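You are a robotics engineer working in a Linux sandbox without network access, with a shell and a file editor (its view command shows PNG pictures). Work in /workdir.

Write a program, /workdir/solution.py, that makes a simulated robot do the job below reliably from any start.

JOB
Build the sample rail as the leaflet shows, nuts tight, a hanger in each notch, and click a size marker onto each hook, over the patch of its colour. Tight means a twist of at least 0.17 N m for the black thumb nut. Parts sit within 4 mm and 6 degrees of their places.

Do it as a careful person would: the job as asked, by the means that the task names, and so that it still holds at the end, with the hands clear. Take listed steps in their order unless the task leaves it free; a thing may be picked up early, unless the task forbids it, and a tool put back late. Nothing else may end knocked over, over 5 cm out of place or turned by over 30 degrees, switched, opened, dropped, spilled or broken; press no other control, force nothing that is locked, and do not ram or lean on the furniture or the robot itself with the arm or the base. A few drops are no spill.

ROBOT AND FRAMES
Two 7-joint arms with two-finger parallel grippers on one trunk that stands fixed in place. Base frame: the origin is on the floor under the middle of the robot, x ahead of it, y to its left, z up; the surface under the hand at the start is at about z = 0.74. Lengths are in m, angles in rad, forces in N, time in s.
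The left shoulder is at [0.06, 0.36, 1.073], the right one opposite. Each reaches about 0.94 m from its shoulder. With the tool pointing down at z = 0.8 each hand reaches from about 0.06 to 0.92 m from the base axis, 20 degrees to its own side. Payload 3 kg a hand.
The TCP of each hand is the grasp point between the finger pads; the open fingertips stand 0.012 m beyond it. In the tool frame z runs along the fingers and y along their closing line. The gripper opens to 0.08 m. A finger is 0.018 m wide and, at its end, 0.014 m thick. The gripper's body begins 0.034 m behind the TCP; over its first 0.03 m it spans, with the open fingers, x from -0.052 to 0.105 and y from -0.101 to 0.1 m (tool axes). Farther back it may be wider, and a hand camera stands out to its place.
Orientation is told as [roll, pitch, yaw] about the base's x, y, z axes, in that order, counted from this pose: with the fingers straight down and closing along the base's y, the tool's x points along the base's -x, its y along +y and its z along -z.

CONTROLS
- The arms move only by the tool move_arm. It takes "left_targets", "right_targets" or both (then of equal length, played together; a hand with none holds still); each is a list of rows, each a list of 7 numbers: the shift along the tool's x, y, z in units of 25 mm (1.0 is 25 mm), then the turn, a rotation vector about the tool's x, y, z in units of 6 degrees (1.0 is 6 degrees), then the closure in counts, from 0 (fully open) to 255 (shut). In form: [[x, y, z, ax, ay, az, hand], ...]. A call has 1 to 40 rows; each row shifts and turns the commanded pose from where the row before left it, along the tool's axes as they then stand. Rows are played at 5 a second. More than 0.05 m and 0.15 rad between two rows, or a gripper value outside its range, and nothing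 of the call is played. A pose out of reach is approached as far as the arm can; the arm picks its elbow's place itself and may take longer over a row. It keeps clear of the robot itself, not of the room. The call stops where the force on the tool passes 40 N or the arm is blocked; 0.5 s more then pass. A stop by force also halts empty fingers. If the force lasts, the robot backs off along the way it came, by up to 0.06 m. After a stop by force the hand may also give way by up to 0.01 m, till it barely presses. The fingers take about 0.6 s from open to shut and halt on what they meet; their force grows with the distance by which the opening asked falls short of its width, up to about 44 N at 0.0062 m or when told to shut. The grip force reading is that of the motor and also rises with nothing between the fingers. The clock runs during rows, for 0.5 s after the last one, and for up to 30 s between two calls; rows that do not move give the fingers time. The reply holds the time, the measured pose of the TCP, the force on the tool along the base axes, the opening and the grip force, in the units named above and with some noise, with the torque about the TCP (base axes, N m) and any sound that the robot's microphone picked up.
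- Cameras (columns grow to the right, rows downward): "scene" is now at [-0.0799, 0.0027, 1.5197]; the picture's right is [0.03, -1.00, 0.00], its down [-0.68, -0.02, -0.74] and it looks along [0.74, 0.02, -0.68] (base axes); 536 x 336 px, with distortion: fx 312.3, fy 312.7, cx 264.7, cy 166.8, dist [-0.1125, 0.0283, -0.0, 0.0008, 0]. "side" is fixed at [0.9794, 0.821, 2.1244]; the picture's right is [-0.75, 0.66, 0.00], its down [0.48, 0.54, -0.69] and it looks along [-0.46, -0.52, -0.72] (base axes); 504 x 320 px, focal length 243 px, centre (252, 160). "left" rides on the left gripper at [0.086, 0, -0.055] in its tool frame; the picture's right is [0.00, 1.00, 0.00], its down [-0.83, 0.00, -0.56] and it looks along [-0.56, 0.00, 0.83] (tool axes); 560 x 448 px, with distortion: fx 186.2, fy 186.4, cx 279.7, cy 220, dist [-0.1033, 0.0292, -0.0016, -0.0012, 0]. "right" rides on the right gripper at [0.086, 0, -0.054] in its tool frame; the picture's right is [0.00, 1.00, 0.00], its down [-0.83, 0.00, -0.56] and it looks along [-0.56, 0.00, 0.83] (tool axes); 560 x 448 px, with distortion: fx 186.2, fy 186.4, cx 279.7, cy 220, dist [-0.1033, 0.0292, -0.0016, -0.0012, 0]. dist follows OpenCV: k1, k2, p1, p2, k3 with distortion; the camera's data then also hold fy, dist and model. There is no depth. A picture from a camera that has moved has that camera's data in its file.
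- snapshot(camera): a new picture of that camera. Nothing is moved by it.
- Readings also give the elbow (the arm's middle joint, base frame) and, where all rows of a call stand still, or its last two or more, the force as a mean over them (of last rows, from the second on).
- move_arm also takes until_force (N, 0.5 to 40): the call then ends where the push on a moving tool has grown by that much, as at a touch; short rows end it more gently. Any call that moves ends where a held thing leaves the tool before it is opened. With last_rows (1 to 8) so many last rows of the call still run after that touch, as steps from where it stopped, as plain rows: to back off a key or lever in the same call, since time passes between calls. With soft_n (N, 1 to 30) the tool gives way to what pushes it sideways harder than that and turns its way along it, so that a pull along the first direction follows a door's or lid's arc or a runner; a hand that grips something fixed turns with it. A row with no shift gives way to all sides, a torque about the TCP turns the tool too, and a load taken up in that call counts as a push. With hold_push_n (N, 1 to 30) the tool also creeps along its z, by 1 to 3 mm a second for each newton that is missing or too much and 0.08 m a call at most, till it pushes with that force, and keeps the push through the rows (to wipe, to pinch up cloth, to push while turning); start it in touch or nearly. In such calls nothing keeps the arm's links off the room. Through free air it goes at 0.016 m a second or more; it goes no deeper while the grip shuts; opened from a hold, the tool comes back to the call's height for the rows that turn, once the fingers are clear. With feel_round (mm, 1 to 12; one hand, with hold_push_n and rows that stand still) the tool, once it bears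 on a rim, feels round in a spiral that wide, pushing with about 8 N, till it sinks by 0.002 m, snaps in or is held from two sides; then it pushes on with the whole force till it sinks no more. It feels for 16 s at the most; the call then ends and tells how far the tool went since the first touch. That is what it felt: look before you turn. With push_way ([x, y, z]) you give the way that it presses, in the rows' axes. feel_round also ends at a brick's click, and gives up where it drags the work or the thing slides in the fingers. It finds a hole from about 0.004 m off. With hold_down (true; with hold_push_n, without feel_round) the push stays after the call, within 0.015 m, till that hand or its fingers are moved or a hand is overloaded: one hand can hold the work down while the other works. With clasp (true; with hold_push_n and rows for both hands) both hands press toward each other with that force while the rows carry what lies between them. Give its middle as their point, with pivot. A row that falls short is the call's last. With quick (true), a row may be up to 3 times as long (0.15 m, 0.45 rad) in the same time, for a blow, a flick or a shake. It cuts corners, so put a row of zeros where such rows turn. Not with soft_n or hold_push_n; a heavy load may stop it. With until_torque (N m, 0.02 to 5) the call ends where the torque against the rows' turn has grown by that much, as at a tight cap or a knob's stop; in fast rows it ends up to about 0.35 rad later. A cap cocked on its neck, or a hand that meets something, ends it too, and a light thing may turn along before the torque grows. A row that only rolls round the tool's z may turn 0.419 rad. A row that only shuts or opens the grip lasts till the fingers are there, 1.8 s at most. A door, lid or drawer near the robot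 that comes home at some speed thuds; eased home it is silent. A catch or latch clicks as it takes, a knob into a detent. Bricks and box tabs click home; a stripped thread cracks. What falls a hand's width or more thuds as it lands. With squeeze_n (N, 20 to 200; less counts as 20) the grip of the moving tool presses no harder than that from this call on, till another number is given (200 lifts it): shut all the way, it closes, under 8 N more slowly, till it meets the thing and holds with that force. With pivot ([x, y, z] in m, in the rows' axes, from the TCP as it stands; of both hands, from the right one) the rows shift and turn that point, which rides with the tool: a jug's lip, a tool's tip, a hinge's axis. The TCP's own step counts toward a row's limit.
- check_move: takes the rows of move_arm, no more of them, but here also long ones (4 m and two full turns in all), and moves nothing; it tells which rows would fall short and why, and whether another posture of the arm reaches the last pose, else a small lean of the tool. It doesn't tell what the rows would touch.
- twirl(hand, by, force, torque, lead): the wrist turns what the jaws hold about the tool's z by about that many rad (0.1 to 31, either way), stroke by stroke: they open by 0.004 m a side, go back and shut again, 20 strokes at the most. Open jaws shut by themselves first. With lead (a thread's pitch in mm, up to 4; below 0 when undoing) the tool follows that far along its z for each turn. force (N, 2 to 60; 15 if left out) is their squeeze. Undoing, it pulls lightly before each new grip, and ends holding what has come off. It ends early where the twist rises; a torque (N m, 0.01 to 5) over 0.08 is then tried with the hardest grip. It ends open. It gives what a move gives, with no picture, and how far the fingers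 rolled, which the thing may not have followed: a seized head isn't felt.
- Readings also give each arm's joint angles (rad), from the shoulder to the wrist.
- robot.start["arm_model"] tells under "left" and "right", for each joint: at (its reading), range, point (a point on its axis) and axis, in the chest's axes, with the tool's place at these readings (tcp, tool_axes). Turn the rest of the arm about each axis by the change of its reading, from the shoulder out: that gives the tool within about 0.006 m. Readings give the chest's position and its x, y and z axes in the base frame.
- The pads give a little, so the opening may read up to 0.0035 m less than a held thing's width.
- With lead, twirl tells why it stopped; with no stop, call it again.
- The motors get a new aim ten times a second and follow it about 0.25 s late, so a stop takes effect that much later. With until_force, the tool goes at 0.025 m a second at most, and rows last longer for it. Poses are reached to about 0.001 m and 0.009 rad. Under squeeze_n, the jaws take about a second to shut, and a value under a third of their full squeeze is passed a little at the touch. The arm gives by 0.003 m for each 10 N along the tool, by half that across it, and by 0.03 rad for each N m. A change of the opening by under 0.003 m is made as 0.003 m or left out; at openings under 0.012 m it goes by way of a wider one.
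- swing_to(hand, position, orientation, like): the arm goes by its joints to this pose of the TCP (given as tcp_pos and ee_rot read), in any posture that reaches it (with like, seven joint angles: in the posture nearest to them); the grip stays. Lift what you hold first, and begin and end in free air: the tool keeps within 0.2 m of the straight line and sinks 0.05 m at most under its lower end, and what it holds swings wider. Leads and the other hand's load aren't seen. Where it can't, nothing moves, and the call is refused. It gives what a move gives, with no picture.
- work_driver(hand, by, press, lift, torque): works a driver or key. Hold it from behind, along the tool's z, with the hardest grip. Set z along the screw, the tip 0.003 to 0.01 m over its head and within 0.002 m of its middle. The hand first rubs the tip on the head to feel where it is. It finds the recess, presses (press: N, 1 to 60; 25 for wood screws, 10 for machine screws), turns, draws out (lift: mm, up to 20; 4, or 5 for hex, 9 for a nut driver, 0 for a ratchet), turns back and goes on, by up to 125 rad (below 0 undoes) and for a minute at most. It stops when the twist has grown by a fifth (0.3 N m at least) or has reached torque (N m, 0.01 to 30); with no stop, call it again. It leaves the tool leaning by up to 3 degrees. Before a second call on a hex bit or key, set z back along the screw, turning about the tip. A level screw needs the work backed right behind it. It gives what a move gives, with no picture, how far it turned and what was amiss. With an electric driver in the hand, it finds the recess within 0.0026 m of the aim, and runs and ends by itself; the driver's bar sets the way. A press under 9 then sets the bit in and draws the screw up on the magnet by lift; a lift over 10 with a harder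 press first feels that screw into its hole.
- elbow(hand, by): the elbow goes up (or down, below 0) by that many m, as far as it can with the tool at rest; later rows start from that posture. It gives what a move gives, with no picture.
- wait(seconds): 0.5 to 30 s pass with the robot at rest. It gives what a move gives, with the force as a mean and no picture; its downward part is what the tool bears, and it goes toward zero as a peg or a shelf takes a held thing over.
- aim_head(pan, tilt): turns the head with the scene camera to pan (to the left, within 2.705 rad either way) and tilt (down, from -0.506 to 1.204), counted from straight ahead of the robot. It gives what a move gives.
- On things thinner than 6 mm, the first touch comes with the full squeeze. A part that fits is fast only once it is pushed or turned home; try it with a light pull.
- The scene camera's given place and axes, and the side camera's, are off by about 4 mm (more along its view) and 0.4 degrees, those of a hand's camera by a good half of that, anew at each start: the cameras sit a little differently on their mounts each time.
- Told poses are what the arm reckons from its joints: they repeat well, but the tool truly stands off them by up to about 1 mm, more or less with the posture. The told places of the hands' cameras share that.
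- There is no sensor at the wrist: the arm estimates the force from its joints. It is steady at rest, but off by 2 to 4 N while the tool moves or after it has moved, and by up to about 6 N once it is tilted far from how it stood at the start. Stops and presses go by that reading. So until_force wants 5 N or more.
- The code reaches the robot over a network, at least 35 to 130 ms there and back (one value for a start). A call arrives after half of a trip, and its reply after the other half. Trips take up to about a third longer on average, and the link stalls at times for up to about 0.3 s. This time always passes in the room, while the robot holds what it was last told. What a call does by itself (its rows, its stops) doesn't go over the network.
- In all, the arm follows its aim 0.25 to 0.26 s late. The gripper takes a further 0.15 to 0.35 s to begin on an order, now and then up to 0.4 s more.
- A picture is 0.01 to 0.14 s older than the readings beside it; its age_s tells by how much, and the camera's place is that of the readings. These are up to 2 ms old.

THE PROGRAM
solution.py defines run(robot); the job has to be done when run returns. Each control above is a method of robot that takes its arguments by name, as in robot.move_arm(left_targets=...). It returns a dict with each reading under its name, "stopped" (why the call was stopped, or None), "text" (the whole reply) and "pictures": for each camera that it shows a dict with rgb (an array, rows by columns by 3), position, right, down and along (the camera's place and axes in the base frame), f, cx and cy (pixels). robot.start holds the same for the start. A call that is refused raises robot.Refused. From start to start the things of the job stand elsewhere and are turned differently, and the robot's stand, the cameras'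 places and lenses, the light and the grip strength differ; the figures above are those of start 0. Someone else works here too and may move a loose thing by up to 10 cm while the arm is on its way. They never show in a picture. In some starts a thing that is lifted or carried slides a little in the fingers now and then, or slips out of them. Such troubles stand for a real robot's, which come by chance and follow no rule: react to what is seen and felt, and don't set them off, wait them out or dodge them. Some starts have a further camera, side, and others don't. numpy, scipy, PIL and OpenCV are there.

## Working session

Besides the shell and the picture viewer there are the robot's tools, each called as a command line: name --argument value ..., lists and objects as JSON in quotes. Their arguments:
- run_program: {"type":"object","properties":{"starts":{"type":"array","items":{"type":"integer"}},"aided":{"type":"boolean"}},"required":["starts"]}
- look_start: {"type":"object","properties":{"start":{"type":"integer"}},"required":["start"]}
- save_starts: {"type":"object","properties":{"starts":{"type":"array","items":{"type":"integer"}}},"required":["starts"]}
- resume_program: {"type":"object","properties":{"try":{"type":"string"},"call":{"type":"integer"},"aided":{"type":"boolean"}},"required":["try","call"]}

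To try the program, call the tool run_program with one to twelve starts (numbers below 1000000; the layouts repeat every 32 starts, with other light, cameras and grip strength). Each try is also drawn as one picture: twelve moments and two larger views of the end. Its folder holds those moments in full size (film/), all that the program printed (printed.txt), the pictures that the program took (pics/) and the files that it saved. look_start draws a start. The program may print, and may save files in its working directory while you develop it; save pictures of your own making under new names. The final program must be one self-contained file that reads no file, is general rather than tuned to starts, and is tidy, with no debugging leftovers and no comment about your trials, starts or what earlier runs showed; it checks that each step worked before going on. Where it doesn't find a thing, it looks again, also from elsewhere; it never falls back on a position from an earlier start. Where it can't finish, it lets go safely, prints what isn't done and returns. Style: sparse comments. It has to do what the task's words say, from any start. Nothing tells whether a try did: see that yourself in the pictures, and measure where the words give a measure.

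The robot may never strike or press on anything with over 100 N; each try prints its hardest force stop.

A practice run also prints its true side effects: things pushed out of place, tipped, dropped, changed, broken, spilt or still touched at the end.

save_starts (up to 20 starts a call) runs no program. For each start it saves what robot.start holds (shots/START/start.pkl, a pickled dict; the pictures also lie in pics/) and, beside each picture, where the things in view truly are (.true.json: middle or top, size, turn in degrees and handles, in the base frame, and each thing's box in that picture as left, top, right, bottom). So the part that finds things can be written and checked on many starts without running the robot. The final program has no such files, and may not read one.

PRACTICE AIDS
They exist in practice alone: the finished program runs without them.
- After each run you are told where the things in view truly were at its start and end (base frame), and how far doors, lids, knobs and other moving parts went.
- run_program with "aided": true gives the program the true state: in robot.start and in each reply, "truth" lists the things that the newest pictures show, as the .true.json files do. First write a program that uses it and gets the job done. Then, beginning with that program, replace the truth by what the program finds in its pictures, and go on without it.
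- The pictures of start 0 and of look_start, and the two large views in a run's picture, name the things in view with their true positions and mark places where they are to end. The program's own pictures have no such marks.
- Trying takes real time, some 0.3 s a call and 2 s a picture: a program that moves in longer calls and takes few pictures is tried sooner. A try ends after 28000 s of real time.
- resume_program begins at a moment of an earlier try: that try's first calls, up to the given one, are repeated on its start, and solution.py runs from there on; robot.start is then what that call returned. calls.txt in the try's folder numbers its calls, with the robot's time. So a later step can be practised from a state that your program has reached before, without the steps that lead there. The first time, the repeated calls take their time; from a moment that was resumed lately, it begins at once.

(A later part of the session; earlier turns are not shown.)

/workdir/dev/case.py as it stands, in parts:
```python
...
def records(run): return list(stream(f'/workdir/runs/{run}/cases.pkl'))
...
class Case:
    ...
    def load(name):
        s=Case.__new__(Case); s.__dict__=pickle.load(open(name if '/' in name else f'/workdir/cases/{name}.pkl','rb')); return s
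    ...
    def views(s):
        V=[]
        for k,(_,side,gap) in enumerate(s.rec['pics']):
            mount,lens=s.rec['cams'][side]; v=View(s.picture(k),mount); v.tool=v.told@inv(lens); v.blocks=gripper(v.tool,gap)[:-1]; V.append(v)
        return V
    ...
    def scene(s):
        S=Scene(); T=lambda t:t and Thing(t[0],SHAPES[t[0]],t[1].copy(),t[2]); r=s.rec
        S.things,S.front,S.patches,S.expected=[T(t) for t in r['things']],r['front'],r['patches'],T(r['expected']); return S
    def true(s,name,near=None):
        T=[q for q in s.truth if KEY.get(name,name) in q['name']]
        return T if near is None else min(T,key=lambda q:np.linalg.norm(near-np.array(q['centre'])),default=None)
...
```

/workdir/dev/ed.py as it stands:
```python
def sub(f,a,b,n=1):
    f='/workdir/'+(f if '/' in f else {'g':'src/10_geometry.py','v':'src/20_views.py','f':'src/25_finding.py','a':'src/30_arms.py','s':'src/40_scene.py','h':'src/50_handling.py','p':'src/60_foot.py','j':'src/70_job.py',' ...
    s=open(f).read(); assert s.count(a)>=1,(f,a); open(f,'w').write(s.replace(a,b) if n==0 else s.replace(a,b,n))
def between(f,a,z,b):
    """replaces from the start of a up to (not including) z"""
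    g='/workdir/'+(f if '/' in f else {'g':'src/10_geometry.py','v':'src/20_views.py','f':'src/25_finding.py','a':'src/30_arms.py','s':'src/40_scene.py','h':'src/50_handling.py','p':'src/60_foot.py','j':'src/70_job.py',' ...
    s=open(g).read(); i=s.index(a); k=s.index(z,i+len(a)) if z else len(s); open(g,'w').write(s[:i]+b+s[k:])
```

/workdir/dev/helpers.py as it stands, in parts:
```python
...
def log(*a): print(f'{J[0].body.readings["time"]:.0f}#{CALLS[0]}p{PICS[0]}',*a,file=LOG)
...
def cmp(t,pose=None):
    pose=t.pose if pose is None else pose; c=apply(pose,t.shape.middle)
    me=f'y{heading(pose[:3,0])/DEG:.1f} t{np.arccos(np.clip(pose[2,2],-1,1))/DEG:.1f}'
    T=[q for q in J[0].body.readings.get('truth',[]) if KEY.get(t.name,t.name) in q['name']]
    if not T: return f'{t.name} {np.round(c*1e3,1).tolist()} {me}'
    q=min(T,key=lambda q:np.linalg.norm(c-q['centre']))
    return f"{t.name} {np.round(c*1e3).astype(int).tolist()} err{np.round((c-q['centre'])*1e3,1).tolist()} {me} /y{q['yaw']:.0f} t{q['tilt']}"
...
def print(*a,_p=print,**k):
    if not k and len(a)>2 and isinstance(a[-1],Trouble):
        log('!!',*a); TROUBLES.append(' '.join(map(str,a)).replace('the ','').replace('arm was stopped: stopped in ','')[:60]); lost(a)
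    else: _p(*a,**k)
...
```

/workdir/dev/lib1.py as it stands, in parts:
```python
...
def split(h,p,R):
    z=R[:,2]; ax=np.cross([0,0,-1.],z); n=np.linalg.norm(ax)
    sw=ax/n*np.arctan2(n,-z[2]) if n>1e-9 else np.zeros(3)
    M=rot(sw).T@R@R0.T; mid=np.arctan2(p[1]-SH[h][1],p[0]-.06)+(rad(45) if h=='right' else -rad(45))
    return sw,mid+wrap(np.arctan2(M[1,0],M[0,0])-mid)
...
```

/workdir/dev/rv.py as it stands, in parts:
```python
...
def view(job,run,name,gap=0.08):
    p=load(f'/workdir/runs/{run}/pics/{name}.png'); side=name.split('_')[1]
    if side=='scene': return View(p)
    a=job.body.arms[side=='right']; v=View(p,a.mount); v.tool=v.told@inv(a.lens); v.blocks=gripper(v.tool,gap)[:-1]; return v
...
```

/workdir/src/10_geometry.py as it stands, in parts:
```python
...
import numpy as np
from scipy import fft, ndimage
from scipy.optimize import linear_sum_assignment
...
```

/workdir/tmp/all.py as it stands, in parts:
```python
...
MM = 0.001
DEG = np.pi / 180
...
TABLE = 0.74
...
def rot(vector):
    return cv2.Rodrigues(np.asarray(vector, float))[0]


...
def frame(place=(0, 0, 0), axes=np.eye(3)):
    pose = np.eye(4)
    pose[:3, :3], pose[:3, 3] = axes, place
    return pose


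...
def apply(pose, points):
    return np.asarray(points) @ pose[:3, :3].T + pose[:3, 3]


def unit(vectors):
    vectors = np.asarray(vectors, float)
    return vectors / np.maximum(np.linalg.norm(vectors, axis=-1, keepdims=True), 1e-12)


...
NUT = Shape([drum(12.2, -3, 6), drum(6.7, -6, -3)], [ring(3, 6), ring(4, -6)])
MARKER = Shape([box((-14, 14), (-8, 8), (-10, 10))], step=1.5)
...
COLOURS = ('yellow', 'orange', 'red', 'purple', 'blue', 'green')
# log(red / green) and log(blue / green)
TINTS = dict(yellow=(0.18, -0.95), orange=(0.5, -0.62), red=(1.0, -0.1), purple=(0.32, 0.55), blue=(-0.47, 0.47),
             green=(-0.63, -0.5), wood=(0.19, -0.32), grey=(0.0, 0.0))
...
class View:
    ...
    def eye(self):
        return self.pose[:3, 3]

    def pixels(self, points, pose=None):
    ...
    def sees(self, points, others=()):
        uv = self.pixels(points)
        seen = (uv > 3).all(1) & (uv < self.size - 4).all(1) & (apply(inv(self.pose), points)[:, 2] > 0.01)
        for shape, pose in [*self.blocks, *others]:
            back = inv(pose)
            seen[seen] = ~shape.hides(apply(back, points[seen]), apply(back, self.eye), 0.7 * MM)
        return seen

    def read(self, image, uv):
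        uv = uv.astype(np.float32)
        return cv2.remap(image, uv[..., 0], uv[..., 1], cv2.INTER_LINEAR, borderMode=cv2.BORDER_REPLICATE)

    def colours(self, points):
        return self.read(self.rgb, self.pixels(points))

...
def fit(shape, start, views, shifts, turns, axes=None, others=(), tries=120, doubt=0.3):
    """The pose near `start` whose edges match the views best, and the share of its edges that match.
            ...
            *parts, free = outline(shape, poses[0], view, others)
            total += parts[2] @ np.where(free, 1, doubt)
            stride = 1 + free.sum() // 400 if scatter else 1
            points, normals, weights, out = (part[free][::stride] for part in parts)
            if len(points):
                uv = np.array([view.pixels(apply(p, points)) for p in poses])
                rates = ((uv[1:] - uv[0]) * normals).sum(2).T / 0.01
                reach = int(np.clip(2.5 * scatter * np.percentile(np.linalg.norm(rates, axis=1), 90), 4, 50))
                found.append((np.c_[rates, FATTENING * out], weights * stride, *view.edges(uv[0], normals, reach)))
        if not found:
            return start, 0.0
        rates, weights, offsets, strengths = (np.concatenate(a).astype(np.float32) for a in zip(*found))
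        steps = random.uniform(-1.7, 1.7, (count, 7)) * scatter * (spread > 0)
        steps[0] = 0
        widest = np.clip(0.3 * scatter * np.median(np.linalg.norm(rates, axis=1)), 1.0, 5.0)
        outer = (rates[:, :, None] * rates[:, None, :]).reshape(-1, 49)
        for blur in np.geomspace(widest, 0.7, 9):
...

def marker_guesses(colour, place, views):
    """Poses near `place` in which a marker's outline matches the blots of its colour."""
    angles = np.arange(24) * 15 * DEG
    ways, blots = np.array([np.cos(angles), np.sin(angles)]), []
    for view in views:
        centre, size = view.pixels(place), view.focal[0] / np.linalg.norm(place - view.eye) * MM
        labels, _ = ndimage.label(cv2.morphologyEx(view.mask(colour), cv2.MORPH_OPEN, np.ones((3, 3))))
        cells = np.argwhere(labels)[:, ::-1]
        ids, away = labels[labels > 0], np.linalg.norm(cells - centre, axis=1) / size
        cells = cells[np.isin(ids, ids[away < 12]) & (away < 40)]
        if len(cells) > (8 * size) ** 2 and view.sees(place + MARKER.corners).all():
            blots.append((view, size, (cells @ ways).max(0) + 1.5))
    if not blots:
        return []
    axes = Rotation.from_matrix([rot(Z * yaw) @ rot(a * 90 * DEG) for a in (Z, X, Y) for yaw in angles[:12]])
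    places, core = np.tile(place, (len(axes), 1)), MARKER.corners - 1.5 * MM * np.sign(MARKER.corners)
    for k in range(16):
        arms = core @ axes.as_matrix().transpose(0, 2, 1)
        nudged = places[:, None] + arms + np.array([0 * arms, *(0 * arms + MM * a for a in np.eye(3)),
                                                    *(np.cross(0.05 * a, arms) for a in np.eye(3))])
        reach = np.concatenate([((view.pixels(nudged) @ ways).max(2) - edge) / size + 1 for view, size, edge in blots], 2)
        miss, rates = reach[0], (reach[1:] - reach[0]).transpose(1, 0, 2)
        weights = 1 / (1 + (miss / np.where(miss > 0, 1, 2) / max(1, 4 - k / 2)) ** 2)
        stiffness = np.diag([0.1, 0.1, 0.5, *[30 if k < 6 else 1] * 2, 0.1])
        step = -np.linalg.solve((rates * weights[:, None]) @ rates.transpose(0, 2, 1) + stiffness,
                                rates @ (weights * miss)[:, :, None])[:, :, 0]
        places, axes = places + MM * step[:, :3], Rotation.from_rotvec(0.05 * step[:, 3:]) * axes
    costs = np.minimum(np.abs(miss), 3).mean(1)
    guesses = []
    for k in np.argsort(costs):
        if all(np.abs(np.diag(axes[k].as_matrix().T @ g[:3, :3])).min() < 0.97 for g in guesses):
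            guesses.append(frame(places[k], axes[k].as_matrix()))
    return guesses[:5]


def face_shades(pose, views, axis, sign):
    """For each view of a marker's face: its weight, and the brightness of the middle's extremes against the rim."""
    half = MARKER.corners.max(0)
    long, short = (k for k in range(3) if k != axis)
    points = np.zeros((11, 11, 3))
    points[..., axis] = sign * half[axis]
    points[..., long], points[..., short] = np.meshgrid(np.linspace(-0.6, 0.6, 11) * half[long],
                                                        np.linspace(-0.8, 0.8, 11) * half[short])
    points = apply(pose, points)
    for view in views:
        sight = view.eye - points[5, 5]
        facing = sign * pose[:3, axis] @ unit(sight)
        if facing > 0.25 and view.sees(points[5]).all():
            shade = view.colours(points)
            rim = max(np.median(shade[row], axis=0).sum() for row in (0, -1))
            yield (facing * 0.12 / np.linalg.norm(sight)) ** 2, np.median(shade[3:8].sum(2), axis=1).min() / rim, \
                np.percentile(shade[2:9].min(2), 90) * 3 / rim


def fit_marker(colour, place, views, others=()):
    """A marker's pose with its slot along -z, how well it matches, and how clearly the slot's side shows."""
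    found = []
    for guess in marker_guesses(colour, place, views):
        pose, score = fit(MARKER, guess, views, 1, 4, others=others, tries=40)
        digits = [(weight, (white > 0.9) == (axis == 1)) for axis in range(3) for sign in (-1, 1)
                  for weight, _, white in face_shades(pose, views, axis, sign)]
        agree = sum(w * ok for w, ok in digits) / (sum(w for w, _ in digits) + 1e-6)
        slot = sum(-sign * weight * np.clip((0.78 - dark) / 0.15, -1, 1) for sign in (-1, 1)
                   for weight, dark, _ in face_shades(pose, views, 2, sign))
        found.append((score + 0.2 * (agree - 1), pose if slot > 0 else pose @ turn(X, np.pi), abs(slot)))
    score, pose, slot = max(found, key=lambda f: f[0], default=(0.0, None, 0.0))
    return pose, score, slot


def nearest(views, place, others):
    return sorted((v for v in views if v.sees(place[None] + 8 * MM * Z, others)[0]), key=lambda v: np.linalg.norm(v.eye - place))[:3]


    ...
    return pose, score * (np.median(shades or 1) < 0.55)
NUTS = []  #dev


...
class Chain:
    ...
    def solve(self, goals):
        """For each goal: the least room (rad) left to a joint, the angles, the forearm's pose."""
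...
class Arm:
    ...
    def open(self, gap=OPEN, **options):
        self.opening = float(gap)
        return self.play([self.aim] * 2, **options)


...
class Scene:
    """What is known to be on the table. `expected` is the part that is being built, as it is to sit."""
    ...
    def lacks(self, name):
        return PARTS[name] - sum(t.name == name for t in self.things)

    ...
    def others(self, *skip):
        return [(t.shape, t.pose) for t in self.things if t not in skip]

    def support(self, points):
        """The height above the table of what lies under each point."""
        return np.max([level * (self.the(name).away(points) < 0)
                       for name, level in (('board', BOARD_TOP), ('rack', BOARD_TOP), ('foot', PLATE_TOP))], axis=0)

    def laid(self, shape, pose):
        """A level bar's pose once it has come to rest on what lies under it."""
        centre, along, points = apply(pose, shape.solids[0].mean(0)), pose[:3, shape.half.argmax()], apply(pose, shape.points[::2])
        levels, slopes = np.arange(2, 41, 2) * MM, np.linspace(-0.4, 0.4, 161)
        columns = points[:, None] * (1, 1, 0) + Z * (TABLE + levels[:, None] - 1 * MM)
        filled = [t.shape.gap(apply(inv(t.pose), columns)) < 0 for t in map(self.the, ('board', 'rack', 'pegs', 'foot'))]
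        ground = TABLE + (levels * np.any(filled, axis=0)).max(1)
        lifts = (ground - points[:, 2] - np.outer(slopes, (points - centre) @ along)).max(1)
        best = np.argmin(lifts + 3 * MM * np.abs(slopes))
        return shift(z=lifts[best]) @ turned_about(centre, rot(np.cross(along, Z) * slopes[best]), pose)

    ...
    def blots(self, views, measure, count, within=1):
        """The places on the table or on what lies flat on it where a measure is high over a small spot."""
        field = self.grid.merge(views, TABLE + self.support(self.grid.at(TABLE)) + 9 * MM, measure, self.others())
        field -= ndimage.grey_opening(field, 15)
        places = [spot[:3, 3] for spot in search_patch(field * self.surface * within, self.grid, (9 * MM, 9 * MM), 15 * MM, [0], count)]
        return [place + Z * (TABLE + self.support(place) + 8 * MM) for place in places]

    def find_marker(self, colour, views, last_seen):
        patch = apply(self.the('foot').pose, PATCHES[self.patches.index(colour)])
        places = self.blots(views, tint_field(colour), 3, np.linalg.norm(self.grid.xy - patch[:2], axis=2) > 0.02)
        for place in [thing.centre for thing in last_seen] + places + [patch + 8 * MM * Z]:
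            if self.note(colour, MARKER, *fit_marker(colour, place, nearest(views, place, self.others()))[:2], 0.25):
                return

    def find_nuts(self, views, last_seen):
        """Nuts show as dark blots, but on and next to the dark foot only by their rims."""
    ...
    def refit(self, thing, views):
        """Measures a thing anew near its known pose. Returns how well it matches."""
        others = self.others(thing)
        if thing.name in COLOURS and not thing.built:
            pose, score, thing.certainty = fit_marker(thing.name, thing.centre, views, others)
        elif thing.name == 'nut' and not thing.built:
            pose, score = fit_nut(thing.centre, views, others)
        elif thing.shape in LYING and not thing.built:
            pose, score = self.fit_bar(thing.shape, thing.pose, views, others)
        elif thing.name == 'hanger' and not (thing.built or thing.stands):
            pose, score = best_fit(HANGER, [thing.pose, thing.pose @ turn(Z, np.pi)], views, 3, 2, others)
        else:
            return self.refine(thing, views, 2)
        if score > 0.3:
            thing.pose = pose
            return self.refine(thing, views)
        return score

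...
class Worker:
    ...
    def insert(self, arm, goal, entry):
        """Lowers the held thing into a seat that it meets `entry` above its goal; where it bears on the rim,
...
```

View /workdir/tmp/a.png

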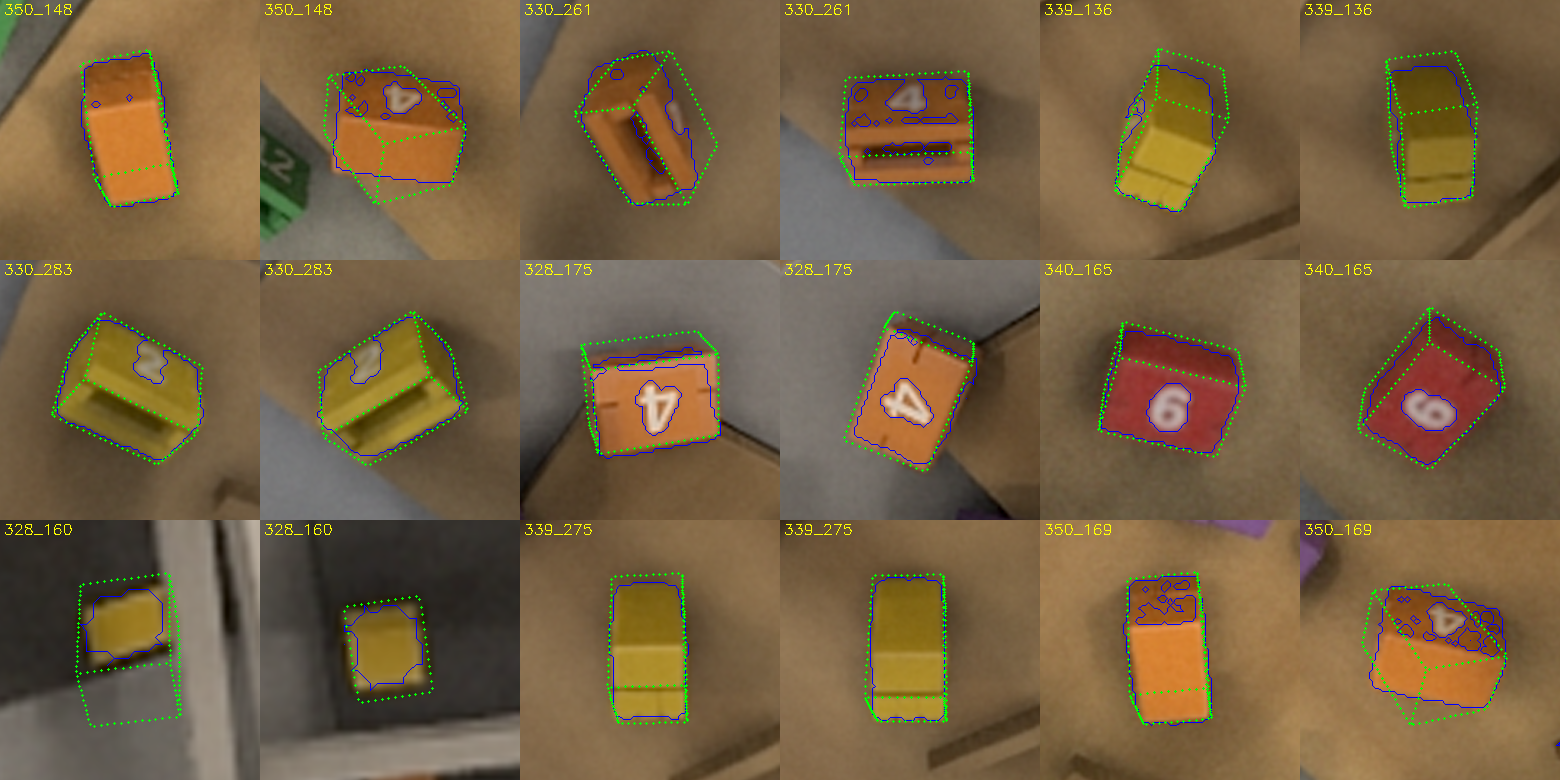

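```bash
cd /workdir; cat > tmp/mk1.py <<'EOF'
import sys; sys.path.insert(0,'/workdir/dev')
from show import *
att=lambda p:np.round(np.abs(p[2,:3]),2).tolist()
for n in('339_136','339_275','330_283'):
    c=Case.load(f'/workdir/cases/mk/{n}.pkl'); S=c.scene(); t=S.things[c.rec['index']]; print(n)
    for g in marker_guesses(t.name,t.centre,c.views)+[t.pose]:
        p,s=fit(MARKER,g,c.views,1,4,others=S.others(t),tries=40)
        print(' ',att(g),att(p),round(p[2,3]*1e3),f'{s:.2f}',[(a,round(float(w),1),round(float(x),1)) for a in range(3) for sg in(-1,1) for w,_,x in face_shades(p,c.views,a,sg)])
R=pickle.load(open('/workdir/tmp/mk.pkl','rb')); D=collections.defaultdict(list)
for r in R[::2]:
    if r['s']<.65: continue
    c=Case.load(f"/workdir/cases/mk/{r['n']}.pkl")
    for v in c.views[:2]:
        sm=cv2.GaussianBlur(v.rgb,(0,0),.6); tint=np.log((sm[...,::2]+8)/(sm[...,1:2]+8)); tint-=np.median(tint[np.linalg.norm(tint,axis=2)<.2],axis=0)
        for a in range(3):
            for sg in(-1,1):
                P=np.random.default_rng(0).uniform(-.8,.8,(60,3))*MARKER.half; P[:,a]=sg*MARKER.half[a]; P=apply(r['pose'],P)
                if sg*r['pose'][:3,a]@unit(v.eye-P.mean(0))>.3: D[r['name']].append(np.median(v.read(tint,v.pixels(P[None]))[0],0))
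for k,v in D.items(): print(k,np.round(np.percentile(v,[1,10,50,90,99],axis=0).T,2).tolist())
EOF
python tmp/mk1.py
```

```text
339_136
  [0.16, 0.99, 0.03] [0.2, 0.96, 0.17] 765 0.38 [(0, 0.1, 0.6), (0, 0.1, 0.4), (0, 0.1, 0.2), (1, 0.5, 0.4), (1, 0.6, 0.3), (1, 0.5, 0.4), (2, 0.1, 0.9)]
  [0.89, 0.34, 0.32] [0.87, 0.36, 0.34] 767 0.34 [(0, 0.7, 0.3), (0, 0.1, 0.4), (0, 0.1, 0.5), (1, 0.0, 0.5), (2, 0.1, 0.5), (2, 0.6, 0.4), (2, 0.5, 0.4)]
  [0.91, 0.41, 0.03] [0.89, 0.44, 0.09] 767 0.38 [(0, 0.6, 0.3), (0, 0.1, 0.4), (0, 0.1, 0.4), (1, 0.6, 0.4), (1, 0.6, 0.4), (2, 0.2, 0.9)]
  [0.08, 0.17, 0.98] [0.01, 0.01, 1.0] 766 0.43 [(0, 0.2, 0.4), (0, 0.3, 0.3), (1, 0.2, 1.0), (2, 0.5, 0.3), (2, 0.5, 0.3), (2, 0.4, 0.3)]
  [0.86, 0.43, 0.26] [0.91, 0.4, 0.12] 766 0.35 [(0, 0.5, 0.3), (0, 0.1, 0.3), (0, 0.1, 0.4), (1, 0.1, 0.4), (1, 0.6, 0.4), (1, 0.6, 0.4), (2, 0.2, 0.8)]
  [1.0, 0.0, 0.0] [1.0, 0.01, 0.0] 763 0.69 [(0, 0.5, 0.3), (0, 0.5, 0.3), (0, 0.3, 0.3), (1, 0.2, 1.0), (2, 0.2, 0.2), (2, 0.2, 0.2)]
339_275
  [0.91, 0.41, 0.02] [0.92, 0.39, 0.02] 766 0.46 [(0, 0.3, 0.3), (0, 0.2, 0.4), (0, 0.1, 0.4), (1, 0.2, 0.4), (1, 0.5, 0.6), (1, 0.9, 0.5), (2, 0.1, 0.8)]
  [0.16, 0.99, 0.03] [0.22, 0.98, 0.02] 766 0.42 [(0, 0.1, 0.5), (0, 0.2, 0.4), (1, 0.5, 0.4), (1, 0.6, 0.4), (1, 0.8, 0.4), (2, 0.1, 0.8)]
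  [0.94, 0.12, 0.33] [0.9, 0.07, 0.43] 767 0.53 [(0, 0.3, 0.3), (0, 0.1, 0.5), (0, 0.1, 0.4), (1, 0.1, 0.8), (2, 0.2, 0.6), (2, 0.5, 0.4), (2, 0.9, 0.4)]
  [0.93, 0.16, 0.34] [0.9, 0.06, 0.43] 766 0.53 [(0, 0.2, 0.3), (0, 0.1, 0.5), (0, 0.1, 0.4), (1, 0.2, 0.9), (2, 0.1, 0.4), (2, 0.5, 0.4), (2, 0.9, 0.4)]
  [0.08, 0.02, 1.0] [0.07, 0.02, 1.0] 766 0.52 [(0, 0.1, 0.5), (0, 0.3, 0.3), (1, 0.2, 0.9), (2, 0.5, 0.4), (2, 0.5, 0.3), (2, 0.6, 0.4)]
  [1.0, 0.0, 0.0] [1.0, 0.01, 0.04] 762 0.78 [(0, 0.5, 0.3), (0, 0.5, 0.3), (0, 0.5, 0.3), (1, 0.1, 0.9), (2, 0.2, 0.2), (2, 0.3, 0.2)]
330_283
  [0.01, 1.0, 0.03] [0.01, 0.99, 0.13] 760 0.59 [(0, 0.1, 0.3), (1, 0.3, 0.3), (1, 0.4, 0.3), (2, 0.3, 1.0), (2, 0.3, 1.0)]
  [0.06, 0.3, 0.95] [0.0, 0.22, 0.97] 759 0.64 [(0, 0.1, 0.3), (1, 0.4, 0.8), (1, 0.3, 0.7), (2, 0.3, 0.4), (2, 0.3, 0.5)]
  [0.01, 0.96, 0.26] [0.04, 0.96, 0.28] 762 0.24 [(0, 0.3, 1.1), (1, 0.4, 0.4), (1, 0.2, 0.4), (2, 0.4, 0.4)]
  [0.3, 0.95, 0.06] [0.3, 0.95, 0.04] 761 0.25 [(1, 0.6, 0.4), (1, 0.6, 0.5), (2, 0.0, 0.4), (2, 0.1, 0.4)]
  [0.98, 0.17, 0.09] [1.0, 0.09, 0.01] 762 0.29 [(0, 0.4, 0.4), (0, 0.4, 0.5), (1, 0.3, 0.9), (1, 0.2, 1.0), (2, 0.1, 0.4), (2, 0.1, 0.4)]
  [0.0, 0.43, 0.9] [0.02, 0.45, 0.89] 760 0.40 [(0, 0.1, 0.3), (0, 0.1, 0.3), (2, 0.7, 0.6), (2, 0.7, 0.7)]
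yellow [[0.16, 0.18, 0.19, 0.23, 0.24], [-1.44, -1.36, -1.24, -1.02, -0.78]]
orange [[0.44, 0.51, 0.54, 0.57, 0.58], [-1.0, -0.92, -0.84, -0.66, -0.41]]
red [[0.74, 0.83, 1.02, 1.08, 1.11], [-0.29, -0.26, -0.1, -0.05, -0.04]]
blue [[-0.52, -0.5, -0.38, -0.23, -0.12], [0.3, 0.37, 0.44, 0.49, 0.51]]
purple [[0.25, 0.3, 0.36, 0.38, 0.4], [0.35, 0.48, 0.57, 0.63, 0.65]]
green [[-0.7, -0.68, -0.58, -0.37, -0.29], [-0.61, -0.6, -0.54, -0.47, -0.36]]
```

```bash
cd /workdir; cp -r src tmp/src_bak_037; cat > tmp/e.py <<'EOF'
import sys; sys.path.insert(0,'/workdir/dev')
from ed import *
sub('v',"yellow=(0.18, -0.95), orange=(0.5, -0.62)","yellow=(0.19, -1.08), orange=(0.52, -0.72)")
between('f','def marker_guesses(','    angles =','''def marker_guesses(colour, place, views):
    """Poses over `place` in which a marker's outline matches the blots of its colour: level ones, then leaning ones."""
''')
between('f','    if not blots:\n        return []','def face_shades','''    axes = Rotation.from_matrix([rot(Z * yaw) @ rot(a * 90 * DEG) for a in (Z, X, Y) for yaw in angles[:12]])
    places, core = place + np.outer(np.abs(axes.as_matrix()[:, 2]) @ MARKER.half, Z), MARKER.corners - 1.5 * MM * np.sign(MARKER.corners)
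    for leaning in (False, True) if blots else ():
        for k in range(8):
            arms = core @ axes.as_matrix().transpose(0, 2, 1)
            nudged = places[:, None] + arms + np.array([0 * arms, *(0 * arms + MM * a for a in np.eye(3)),
                                                        *(np.cross(0.05 * a, arms) for a in np.eye(3))])
            reach = np.concatenate([((view.pixels(nudged) @ ways).max(2) - edge) / size + 1 for view, size, edge in blots], 2)
            miss, rates = reach[0], (reach[1:] - reach[0]).transpose(1, 0, 2)
            weights = 1 / (1 + (miss / np.where(miss > 0, 1, 2) / max(1, 4 - k / 2)) ** 2)
            stiffness = np.diag([0.1, 0.1, *((0.5, 1, 1) if leaning else [1e6] * 3), 0.1])
            step = -np.linalg.solve((rates * weights[:, None]) @ rates.transpose(0, 2, 1) + stiffness,
                                    rates @ (weights * miss)[:, :, None])[:, :, 0]
            places, axes = places + MM * step[:, :3], Rotation.from_rotvec(0.05 * step[:, 3:]) * axes
        taken = []
        for k in np.argsort(np.minimum(np.abs(miss), 3).mean(1)):
            if len(taken) < 4 and all(np.abs(np.diag(axes[k].as_matrix().T @ other)).min() < 0.97 for other in taken):
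                taken.append(axes[k].as_matrix())
                yield frame(places[k], taken[-1]), leaning


''')
sub('f',"centre, size = view.pixels(place), view.focal[0] / np.linalg.norm(place - view.eye) * MM","centre, size = view.pixels(middle), view.focal[0] / np.linalg.norm(middle - view.eye) * MM")
sub('f',"view.sees(place + MARKER.corners)","view.sees(middle + MARKER.corners)")
sub('f',"    angles = np.arange(24) * 15 * DEG\n","    angles, middle = np.arange(24) * 15 * DEG, place + 10 * MM * Z\n")
sub('f',"(cells @ ways).max(0) + 1.5","(cells @ ways).max(0) + BL[0]")
sub('f',"NUTS = []  #dev","NUTS = []  #dev\nimport os; BL=eval(os.environ.get('BL','[1.5]'))  #dev")
sub('f',"""    for guess in marker_guesses(colour, place, views):
        pose, score = fit(MARKER, guess, views, 1, 4, others=others, tries=40)
""","""    for guess, leaning in marker_guesses(colour, place, views):
        freedom = (1.3, 4) if leaning else ((1.3, 1.3, 0.7), (0.5, 0.5, 4))
        pose, score = fit(MARKER, guess, views, *freedom, others=others, tries=40)
""")
sub('f',"score + 0.2 * (agree - 1), pose","score + 0.2 * (agree - 1) - 0.04 * leaning, pose")
sub('s',"fit_marker(colour, place, nearest","fit_marker(colour, self.ground(place), nearest")
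sub('s',"fit_marker(thing.name, thing.centre, views","fit_marker(thing.name, self.ground(thing.centre), views")
sub('s',"    def laid(self","""    def ground(self, point):
        return np.r_[point[:2], TABLE + self.support(point)]

    def laid(self""")
sub('s',"[place + Z * (TABLE + self.support(place) + 8 * MM) for place in places]","[self.ground(place) + 8 * MM * Z for place in places]")
EOF
python tmp/e.py; cat dev/sv.py | head -20; for b in 1.5 0.5; do BL="[$b]" python dev/mk.py; done
```

```text
"""dev helpers on top of the src modules"""
import glob,json,pickle,sys,re,time
sys.path.insert(0,'/workdir/dev'); sys.path.insert(0,'/workdir/tmp')
from mont import mont
exec(compile(''.join(open(f).read() for f in sorted(glob.glob('/workdir/src/*.py'))),'/workdir/tmp/all.py','exec'))
open('/workdir/tmp/all.py','w').write(''.join(open(f).read() for f in sorted(glob.glob('/workdir/src/*.py'))))
np.set_printoptions(precision=4,suppress=True,linewidth=160)
def load(f):
    d=json.load(open(f[:-4]+'.json')); d['rgb']=cv2.imread(f)[:,:,::-1].copy(); return d
def draw(view,items,s=3,pad=25,gain=1.0,others=(),full=False,text=''):
    im=cv2.resize(np.clip(view.rgb[:,:,::-1]*gain,0,255).astype(np.uint8),None,fx=s,fy=s,interpolation=cv2.INTER_CUBIC); U=[]
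    for k,(sh,T) in enumerate(items):
        p,n,w,_,fr=outline(sh,T,view,others); p=p[fr]; uv=(view.pixels(apply(T,p))+0.5)*s-0.5; U.append(uv)
        for q in uv: cv2.circle(im,(int(round(q[0]*4)),int(round(q[1]*4))),3,[(255,0,255),(0,255,0),(255,255,0)][k%3],-1,cv2.LINE_AA,2)
    if not full and sum(map(len,U)):
        U=np.concatenate(U); a=np.maximum(U.min(0)-pad*s,0).astype(int); b=(U.max(0)+pad*s).astype(int); im=im[a[1]:b[1],a[0]:b[0]].copy()
    cv2.putText(im,text,(2,12),0,0.45,(0,255,255),1)
    return im
def fitbox(im,w,h):
    s=min(w/im.shape[1],h/im.shape[0]); return cv2.resize(im,None,fx=s,fy=s,interpolation=cv2.INTER_AREA if s<1 else cv2.INTER_CUBIC)
328_159 2 s0.29 c0.0 yellow [714, -55, 760] y18 t105 err[-83.0, 280.3, 4.3] /y-104 t90
328_160 3 s0.50 c0.0 yellow [714, -54, 757] y69 t104 err[-82.9, 280.9, 1.2] /y-104 t90
328_167 2 s0.29 c0.0 yellow [714, -54, 759] y0 t102 err[-82.6, 280.9, 3.2] /y-104 t90
328_168 3 s0.46 c0.0 yellow [716, -54, 759] y81 t93 err[-81.4, 281.2, 2.7] /y-104 t90
328_175 2 s0.60 c0.1 orange [582, -377, 758] y129 t71 err[-3.5, 0.0, 3.5] /y123 t69
328_176 3 s0.76 c0.0 orange [584, -377, 755] y122 t111 err[-1.3, -0.5, 1.0] /y123 t69
328_187 2 s0.80 c0.2 red [765, -396, 753] y81 t88 err[-0.5, -0.4, -0.4] /y82 t93
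330_256 2 s0.77 c0.1 orange [577, -382, 753] y134 t101 err[-0.7, -0.4, -0.3] /y135 t78
330_257 3 s0.78 c0.3 orange [577, -382, 753] y135 t101 err[-0.6, -0.3, -0.2] /y135 t78
330_278 2 s0.74 c0.1 yellow [643, -493, 754] y118 t100 err[-0.3, -0.5, 0.0] /y117 t81
330_279 3 s0.77 c0.2 yellow [643, -493, 754] y118 t100 err[-0.3, -0.6, 0.0] /y117 t81
340_155 2 s0.55 c0.0 red [866, -293, 756] y115 t90 err[-0.4, -0.8, 0.0] /y-65 t90
340_165 2 s0.49 c0.0 red [805, -286, 756] y115 t90 err[-0.3, -0.3, 0.0] /y-65 t90
340_166 3 s0.53 c0.0 red [805, -287, 756] y115 t90 err[-0.4, -0.7, 0.0] /y-65 t90
272 err [0.66 1.14] s [0.63 0.74] cpu 0.6
328_159 2 s0.30 c0.0 yellow [714, -55, 760] y18 t105 err[-83.0, 280.3, 4.3] /y-104 t90
328_160 3 s0.25 c0.4 yellow [712, -54, 758] y69 t99 err[-84.6, 281.5, 2.4] /y-104 t90
328_167 2 s0.50 c0.0 yellow [717, -54, 758] y45 t103 err[-80.0, 281.4, 1.8] /y-104 t90
328_168 3 s0.46 c0.0 yellow [716, -54, 759] y74 t96 err[-81.0, 280.8, 3.2] /y-104 t90
328_175 2 s0.75 c0.0 orange [583, -377, 755] y122 t111 err[-1.7, -0.2, 1.4] /y123 t69
328_176 3 s0.77 c0.1 orange [584, -377, 755] y122 t111 err[-1.2, -0.5, 0.9] /y123 t69
328_187 2 s0.80 c0.2 red [765, -396, 753] y81 t88 err[-0.5, -0.4, -0.4] /y82 t93
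330_256 2 s0.77 c0.1 orange [577, -382, 753] y134 t101 err[-0.7, -0.4, -0.3] /y135 t78
330_257 3 s0.77 c0.3 orange [577, -382, 753] y135 t101 err[-0.6, -0.3, -0.2] /y135 t78
330_278 2 s0.74 c0.1 yellow [643, -493, 754] y119 t100 err[-0.3, -0.5, -0.0] /y117 t81
330_279 3 s0.77 c0.2 yellow [643, -493, 754] y118 t100 err[-0.3, -0.6, 0.0] /y117 t81
340_165 2 s0.49 c0.0 red [805, -286, 756] y115 t90 err[-0.3, -0.3, 0.0] /y-65 t90
340_166 3 s0.53 c0.0 red [805, -287, 756] y115 t90 err[-0.4, -0.8, 0.0] /y-65 t90
272 err [0.67 1.15] s [0.63 0.74] cpu 0.6
```

```bash
cd /workdir; cat > tmp/e.py <<'EOF'
import sys; sys.path.insert(0,'/workdir/dev')
from ed import *
sub('f',"+ BL[0]","+ 0.7")
sub('f',"\nimport os; BL=eval(os.environ.get('BL','[1.5]'))  #dev","")
EOF
python tmp/e.py; python dev/mk.py >/dev/null; cat > tmp/mk2.py <<'EOF'
import sys; sys.path.insert(0,'/workdir/dev')
from show import *
R=pickle.load(open('/workdir/tmp/mk.pkl','rb')); D=[]
for r in R:
    if r['s']<.5 or r['n'][:6]=='328_16': continue
    c=Case.load(f"/workdir/cases/mk/{r['n']}.pkl")
    for v in c.views[2:] or c.views:
        for sg in(-1,1):
            P=np.zeros((33,57,3)); P[...,0],P[...,1]=np.meshgrid(np.linspace(-14,14,57),np.linspace(-8,8,33)); P[...,2]=10*sg; P=apply(r['pose'],P*MM)
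            sight=v.eye-P[16,28]; f=sg*r['pose'][:3,2]@unit(sight)
            if f>.25: D.append(dict(n=r['n'],name=r['name'],f=f,d=np.linalg.norm(sight),im=v.colours(P),up=abs(r['pose'][2,2])>.8,sg=sg))
pickle.dump(D,open('/workdir/tmp/faces.pkl','wb'))
EOF
python tmp/mk2.py; cat > tmp/mk3.py <<'EOF'
import pickle,numpy as np,cv2
from scipy import signal
D=pickle.load(open('/workdir/tmp/faces.pkl','rb'))
for d in D:
    p=np.log(np.median(d['im'][5:28:2,12:45].sum(2),axis=1)); d['x']=np.std(signal.detrend(p))
edges=[.25,.35,.45,.55,.7,1]; xs=[0,.01,.02,.03,.04,.05,.065,.08,.11,.15,9]; rows=[]
for a,b in zip(edges,edges[1:]):
    G=sorted((d for d in D if a<d['f']<=b),key=lambda d:d['x']); print(a,np.histogram([d['x'] for d in G],xs)[0])
    G=[d for d in G if .018<d['x']<.1]; G=[G[k] for k in np.unique(np.linspace(0,len(G)-1,32).astype(int))]; ims=[]
    for d in G:
        im=cv2.resize(np.uint8(255*(d['im'][:,:,::-1]/d['im'].max())**.8),(92,54)); im=np.pad(im,((14,2),(2,2),(0,0))); cv2.putText(im,f"{d['x']:.3f}",(2,11),0,.4,(255,255,255)); ims.append(im)
    ims+=[ims[0]*0]*(32-len(ims)); rows+=[np.hstack(ims[:16]),np.hstack(ims[16:])]
cv2.imwrite('/workdir/tmp/a.png',np.vstack(rows))
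EOF
python tmp/mk3.py
```

```text
0.25 [4 5 6 1 3 1 0 1 2 1]
0.35 [3 6 3 1 3 6 1 0 1 2]
0.45 [ 2 13  6  0  1  1  1  2  4 13]
0.55 [14 24  9  4  0  0  0  1  4 35]
0.7 [148  14   6   2   1   0   0   0   0  37]
```

View /workdir/tmp/a.png

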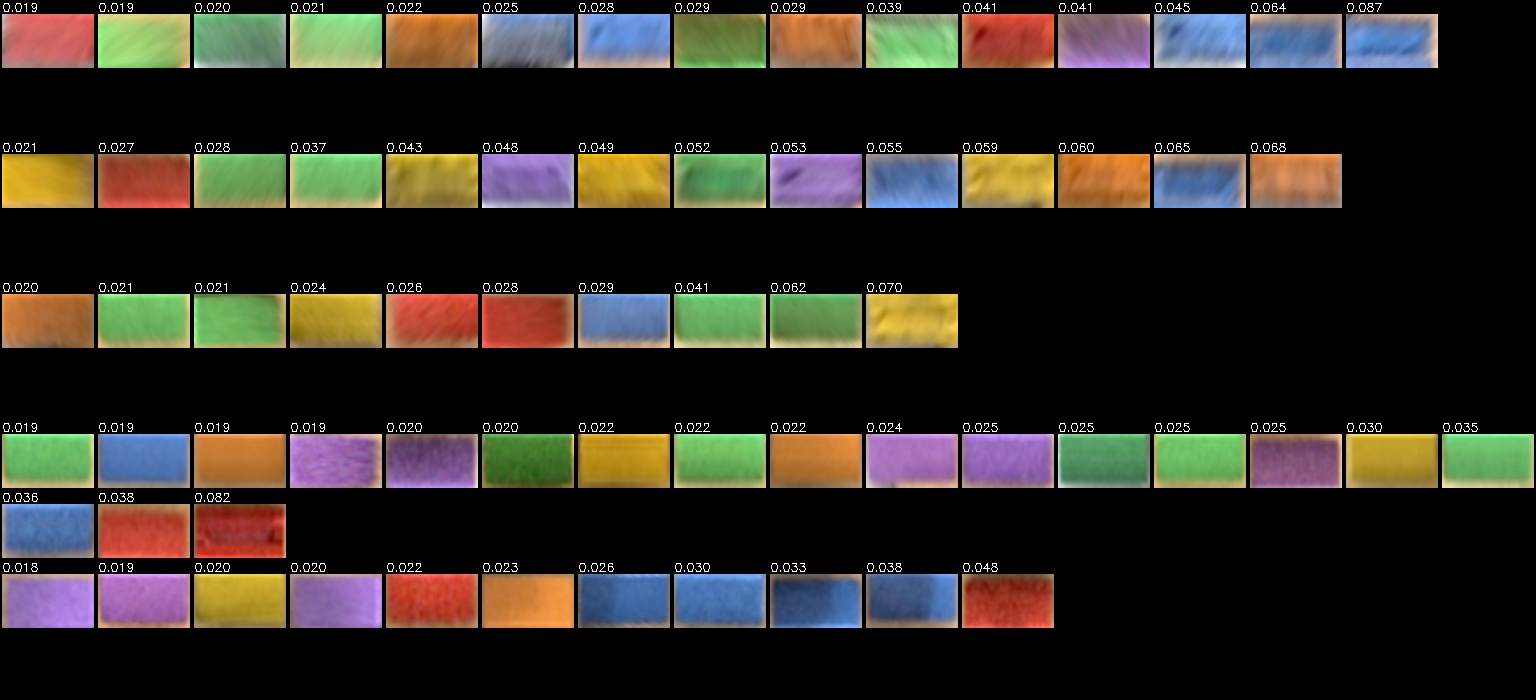

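```bash
cd /workdir; sed -n 1,22p src/10_geometry.py; cat > tmp/e.py <<'EOF'
import sys; sys.path.insert(0,'/workdir/dev')
from ed import *
sub('f','''"""For each view of a marker's face: its weight, and the brightness of the middle's extremes against the rim."""''','''"""For each view of a marker's face: its weight, how uneven its shade is, and how white its middle."""''')
sub('f',"np.linspace(-0.8, 0.8, 11) * half[short]","np.linspace(-0.7, 0.7, 11) * half[short]")
between('f',"            yield (facing * 0.12","\n\n\ndef fit_marker","""            uneven = np.std(signal.detrend(np.log(np.median(shade.sum(2), axis=1) + 1)))
            yield (facing * 0.12 / np.linalg.norm(sight)) ** 2, uneven / facing, np.percentile(shade[2:9].min(2), 90) * 3 / rim""")
between('f',"        slot = sum(","        found.append","""        slot = sum(-sign * weight * np.clip((uneven - 0.115) / 0.06, -1, 1) for sign in (-1, 1)
                   for weight, uneven, _ in face_shades(pose, views, 2, sign))
""")
sub('g',"from scipy import fft, ndimage","from scipy import fft, ndimage, signal")
EOF
python tmp/e.py; python dev/mk.py; python - <<'EOF'
import pickle,numpy as np
R=pickle.load(open('/workdir/tmp/mk.pkl','rb'))
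for n in(2,3): print(n,np.histogram([r['c'] for r in R if r['nv']==n],[0,.05,.1,.15,.2,.3,.5,9])[0])
EOF
grep -n 'survey' runs/037_start328/log.txt | sed 's/ foot.*yell/ yell/' | cut -c1-100
```

```text
"""Builds the sample rail: foot, posts, notched rail, thumb nuts, hangers and size markers."""
import collections
import contextlib
import copy
import heapq
import itertools

import cv2
import numpy as np
from scipy import fft, ndimage
from scipy.optimize import linear_sum_assignment
from scipy.spatial import ConvexHull
from scipy.spatial.transform import Rotation

MM = 0.001
DEG = np.pi / 180
X, Y, Z = np.eye(3)
TOOL_DOWN = np.diag([-1.0, 1.0, -1.0])
TABLE = 0.74


class Trouble(Exception):
328_159 2 s0.47 c0.0 yellow [716, -54, 760] y55 t102 err[-80.6, 281.4, 3.5] /y-104 t90
328_160 3 s0.26 c0.4 yellow [712, -54, 758] y69 t99 err[-84.6, 281.5, 2.4] /y-104 t90
328_167 2 s0.50 c0.0 yellow [717, -53, 758] y48 t103 err[-80.2, 281.6, 2.0] /y-104 t90
328_168 3 s0.45 c0.1 yellow [716, -54, 759] y74 t96 err[-81.0, 280.8, 3.1] /y-104 t90
328_175 2 s0.75 c0.0 orange [583, -377, 755] y122 t111 err[-1.7, -0.2, 1.5] /y123 t69
328_176 3 s0.77 c0.0 orange [584, -377, 755] y122 t111 err[-1.3, -0.5, 0.9] /y123 t69
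340_165 2 s0.49 c0.1 red [805, -286, 756] y115 t90 err[-0.3, -0.3, 0.0] /y-65 t90
340_166 3 s0.53 c0.4 red [805, -287, 756] y115 t90 err[-0.4, -0.8, 0.0] /y-65 t90
272 err [0.67 1.15] s [0.63 0.74] cpu 0.7
2 [ 11  16   3  10  35  11 103]
3 [ 1  1  2  1  3 29 46]
1:23#15p5 survey 0.548 yell[796, -334, 758] oran[583, -376, 754] red[765, -397, 750] purp[646, -395,
10:128#55p14 survey 0.548 yell[798, -337, 754] oran[583, -376, 755] red[765, -397, 750] purp[646, -3
90:766#308p70 survey 0.548 yell[793, -333, 762] oran[583, -376, 755] red[764, -397, 750] purp[647, -
91:811#321p76 survey 0.548 yell[787, -340, 771] oran[584, -376, 755] red[763, -396, 754] purp[647, -
121:1176#418p97 survey 0.548 yell[791, -335, 762] oran[583, -377, 755] red[765, -398, 750] purp[647,
156:1363#526p121 survey 0.548 yell[715, -53, 760] oran[583, -376, 755] red[764, -398, 750] purp[647,
169:1482#573p134 survey 0.548 yell[714, -53, 760] oran[583, -376, 755] red[764, -397, 751] purp[647,
195:1647#650p152 survey 0.548 yell[714, -55, 760] oran[583, -376, 755] red[764, -397, 751] purp[647,
211:1752#700p165 survey 0.548 yell[714, -54, 759] oran[583, -376, 755] red[764, -397, 750] purp[647,
217:1808#721p173 survey 0.548 yell[790, -335, 764] oran[583, -376, 756] red[764, -397, 750] purp[646
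```

```bash
cd /workdir; cat > tmp/e.py <<'EOF'
import sys; sys.path.insert(0,'/workdir/dev')
from ed import *
between('s',"            if self.note(colour, MARKER, *fit_marker","                return\n","""            pose, score, _ = fit_marker(colour, self.ground(place), nearest(views, place, self.others()), self.others())
            if self.note(colour, MARKER, pose, score, 0.55 if np.linalg.norm(place - patch) < 20 * MM else 0.25):
""")
EOF
python tmp/e.py; cat > dev/mksurv.py <<'EOF'
"""mksurv.py RUNPREFIX [step]: markers and nuts in recorded surveys, found with no memory"""
import os; os.environ['OMP_NUM_THREADS']=os.environ['OPENBLAS_NUM_THREADS']='1'
import sys; sys.path.insert(0,'/workdir/dev')
from show import *
import multiprocessing as mp
note=Scene.note
def noting(S,n,sh,p,s,*a):
    r=note(S,n,sh,p,s,*a)
    if r: S.things[-1].score=s
    return r
Scene.note=noting
def one(a):
    cv2.setNumThreads(1); run,r,nxt=a; c=Case(run,r); c.rec=dict(r,things=nxt['things'],front=nxt['front'],patches=nxt['patches']); S=c.scene(); S.things=[t for t in S.things if t.built or t.shape not in(MARKER,NUT)]; n=len(S.things); out=[]; sc=[]
    for k in filter(S.lacks,COLOURS): S.find_marker(k,c.views,[])
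    if S.lacks('nut'): S.find_nuts(c.views,[])
    for t in S.things[n:]:
        q=c.true(t.name,t.centre); sc.append(t.score)
        if t.score<.42 or q and np.linalg.norm(t.centre-q['centre'])>.005: out.append(f'{t.score:.2f} '+c.cmp(t))
    out+=[f'lacks {k} {[q["centre"] for q in c.true(k)]}' for k in(*COLOURS,'nut') if S.lacks(k)]
    for o in out: print(run[9:],r['last'],o,flush=True)
    return sc
if __name__=='__main__':
    J=[]
    for d in sorted(glob.glob(f'/workdir/runs/{sys.argv[1]}*')):
        run=d.split('/')[-1]; R=records(run); J+=[(run,a,b) for a,b in zip(R,R[1:]) if a['kind']=='survey']
    sc=sum(mp.Pool(2).map(one,J[::int(sys.argv[2]) if sys.argv[2:] else 1],1),[]); print(len(J),len(sc),np.percentile(sc,[1,10,50]))
EOF
timeout 570 python dev/mksurv.py 037
```

```text
324 5 0.41 red [831, -389, 755] y29 t90 err[-0.0, 2.3, -0.5] /y27 t90
324 5 0.36 blue [880, -399, 751] y142 t94
324 42 0.40 blue [879, -396, 756] y-34 t90
324 88 0.42 red [831, -388, 756] y26 t90 err[-0.2, 2.5, -0.5] /y27 t90
324 88 0.39 blue [879, -397, 753] y144 t90
324 58 0.39 red [831, -388, 756] y29 t90 err[-0.1, 2.6, -0.4] /y27 t90
324 58 0.39 blue [878, -396, 756] y147 t90
328 14 0.40 yellow [796, -336, 756] y71 t90 err[-1.5, -1.2, -0.4] /y-104 t90
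328 70 0.45 blue [902, -390, 748] y58 t90 err[4.8, -7.4, -7.9] /y56 t90
328 70 lacks nut [[0.671, -0.101, 0.929], [0.66, 0.195, 0.936]]
328 76 lacks nut [[0.671, -0.101, 0.929], [0.66, 0.195, 0.936]]
330 5 0.47 orange [578, -386, 748] y134 t90 err[0.5, -4.0, -4.6] /y135 t78
330 25 0.44 orange [579, -386, 748] y141 t90 err[0.7, -4.1, -4.7] /y135 t78
330 34 0.46 orange [579, -386, 749] y133 t88 err[0.9, -3.8, -4.3] /y135 t78
330 34 0.36 blue [899, -425, 755] y-55 t154
330 49 0.45 orange [579, -386, 748] y140 t90 err[0.7, -4.3, -4.7] /y135 t78
330 69 0.44 orange [579, -386, 748] y140 t90 err[0.7, -3.9, -4.8] /y135 t78
330 131 0.54 orange [579, -385, 749] y134 t83 err[1.4, -3.2, -3.6] /y135 t78
330 149 0.50 orange [578, -386, 749] y135 t92 err[0.4, -3.9, -4.1] /y135 t78
330 192 0.48 orange [579, -387, 749] y134 t93 err[0.5, -4.5, -4.2] /y135 t78
330 192 0.33 blue [775, -354, 756] y71 t90
330 97 0.50 orange [579, -387, 748] y135 t94 err[0.5, -4.8, -4.7] /y135 t78
330 222 0.34 orange [580, -380, 750] y132 t180 err[1.9, 2.2, -3.3] /y135 t78
331 78 0.42 yellow [668, -501, 750] y-141 t0 err[0.2, -1.1, -0.9] /y-146 t66
335 82 0.40 green [883, -310, 756] y30 t90
335 82 lacks nut [[0.669, -0.081, 0.929], [0.687, 0.059, 0.761]]
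335 98 0.42 nut [541, 273, 744] y90 t90 err[-146.3, 214.3, -16.8] /y28 t90
335 88 lacks nut [[0.669, -0.081, 0.929], [0.687, 0.059, 0.761]]
335 107 lacks nut [[0.669, -0.081, 0.929], [0.687, 0.059, 0.761]]
335 116 0.43 nut [541, 268, 747] y89 t90 err[-145.7, 208.7, -13.6] /y28 t90
335 137 lacks nut [[0.669, -0.081, 0.929], [0.687, 0.059, 0.761]]
335 126 lacks nut [[0.669, -0.081, 0.929], [0.687, 0.059, 0.761]]
335 153 0.41 green [883, -311, 756] y24 t90
335 153 lacks nut [[0.669, -0.081, 0.929], [0.687, 0.059, 0.761]]
335 143 lacks nut [[0.669, -0.081, 0.929], [0.687, 0.059, 0.761]]
335 166 lacks nut [[0.669, -0.081, 0.929], [0.687, 0.059, 0.761]]
335 194 0.40 green [883, -310, 756] y30 t90
335 194 lacks nut [[0.669, -0.081, 0.929], [0.687, 0.059, 0.761]]
335 209 0.43 nut [558, -637, 750] y-0 t23 err[-110.9, -555.6, -178.9] /y132 t0
335 200 lacks nut [[0.669, -0.081, 0.929], [0.687, 0.059, 0.761]]
335 218 lacks nut [[0.669, -0.081, 0.929], [0.687, 0.059, 0.761]]
335 227 lacks nut [[0.669, -0.081, 0.929], [0.687, 0.059, 0.761]]
335 254 lacks nut [[0.669, -0.081, 0.929], [0.687, 0.059, 0.761]]
335 262 lacks nut [[0.669, -0.081, 0.929], [0.687, 0.059, 0.761]]
335 277 0.44 nut [606, 50, 756] y-88 t90 err[-80.9, -9.0, -5.1] /y28 t90
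335 283 lacks nut [[0.669, -0.081, 0.929], [0.687, 0.059, 0.761]]
335 325 lacks nut [[0.669, -0.081, 0.929], [0.687, 0.059, 0.761]]
335 331 lacks nut [[0.669, -0.081, 0.929], [0.687, 0.059, 0.761]]
339 5 0.42 yellow [897, -429, 756] y86 t90 err[-0.9, 1.0, -0.0] /y83 t90
339 5 0.41 blue [845, -380, 759] y37 t103
339 157 0.40 blue [848, -384, 756] y-5 t90 err[-0.3, 1.7, -0.0] /y4 t90
339 168 0.40 blue [849, -387, 754] y-16 t96
```

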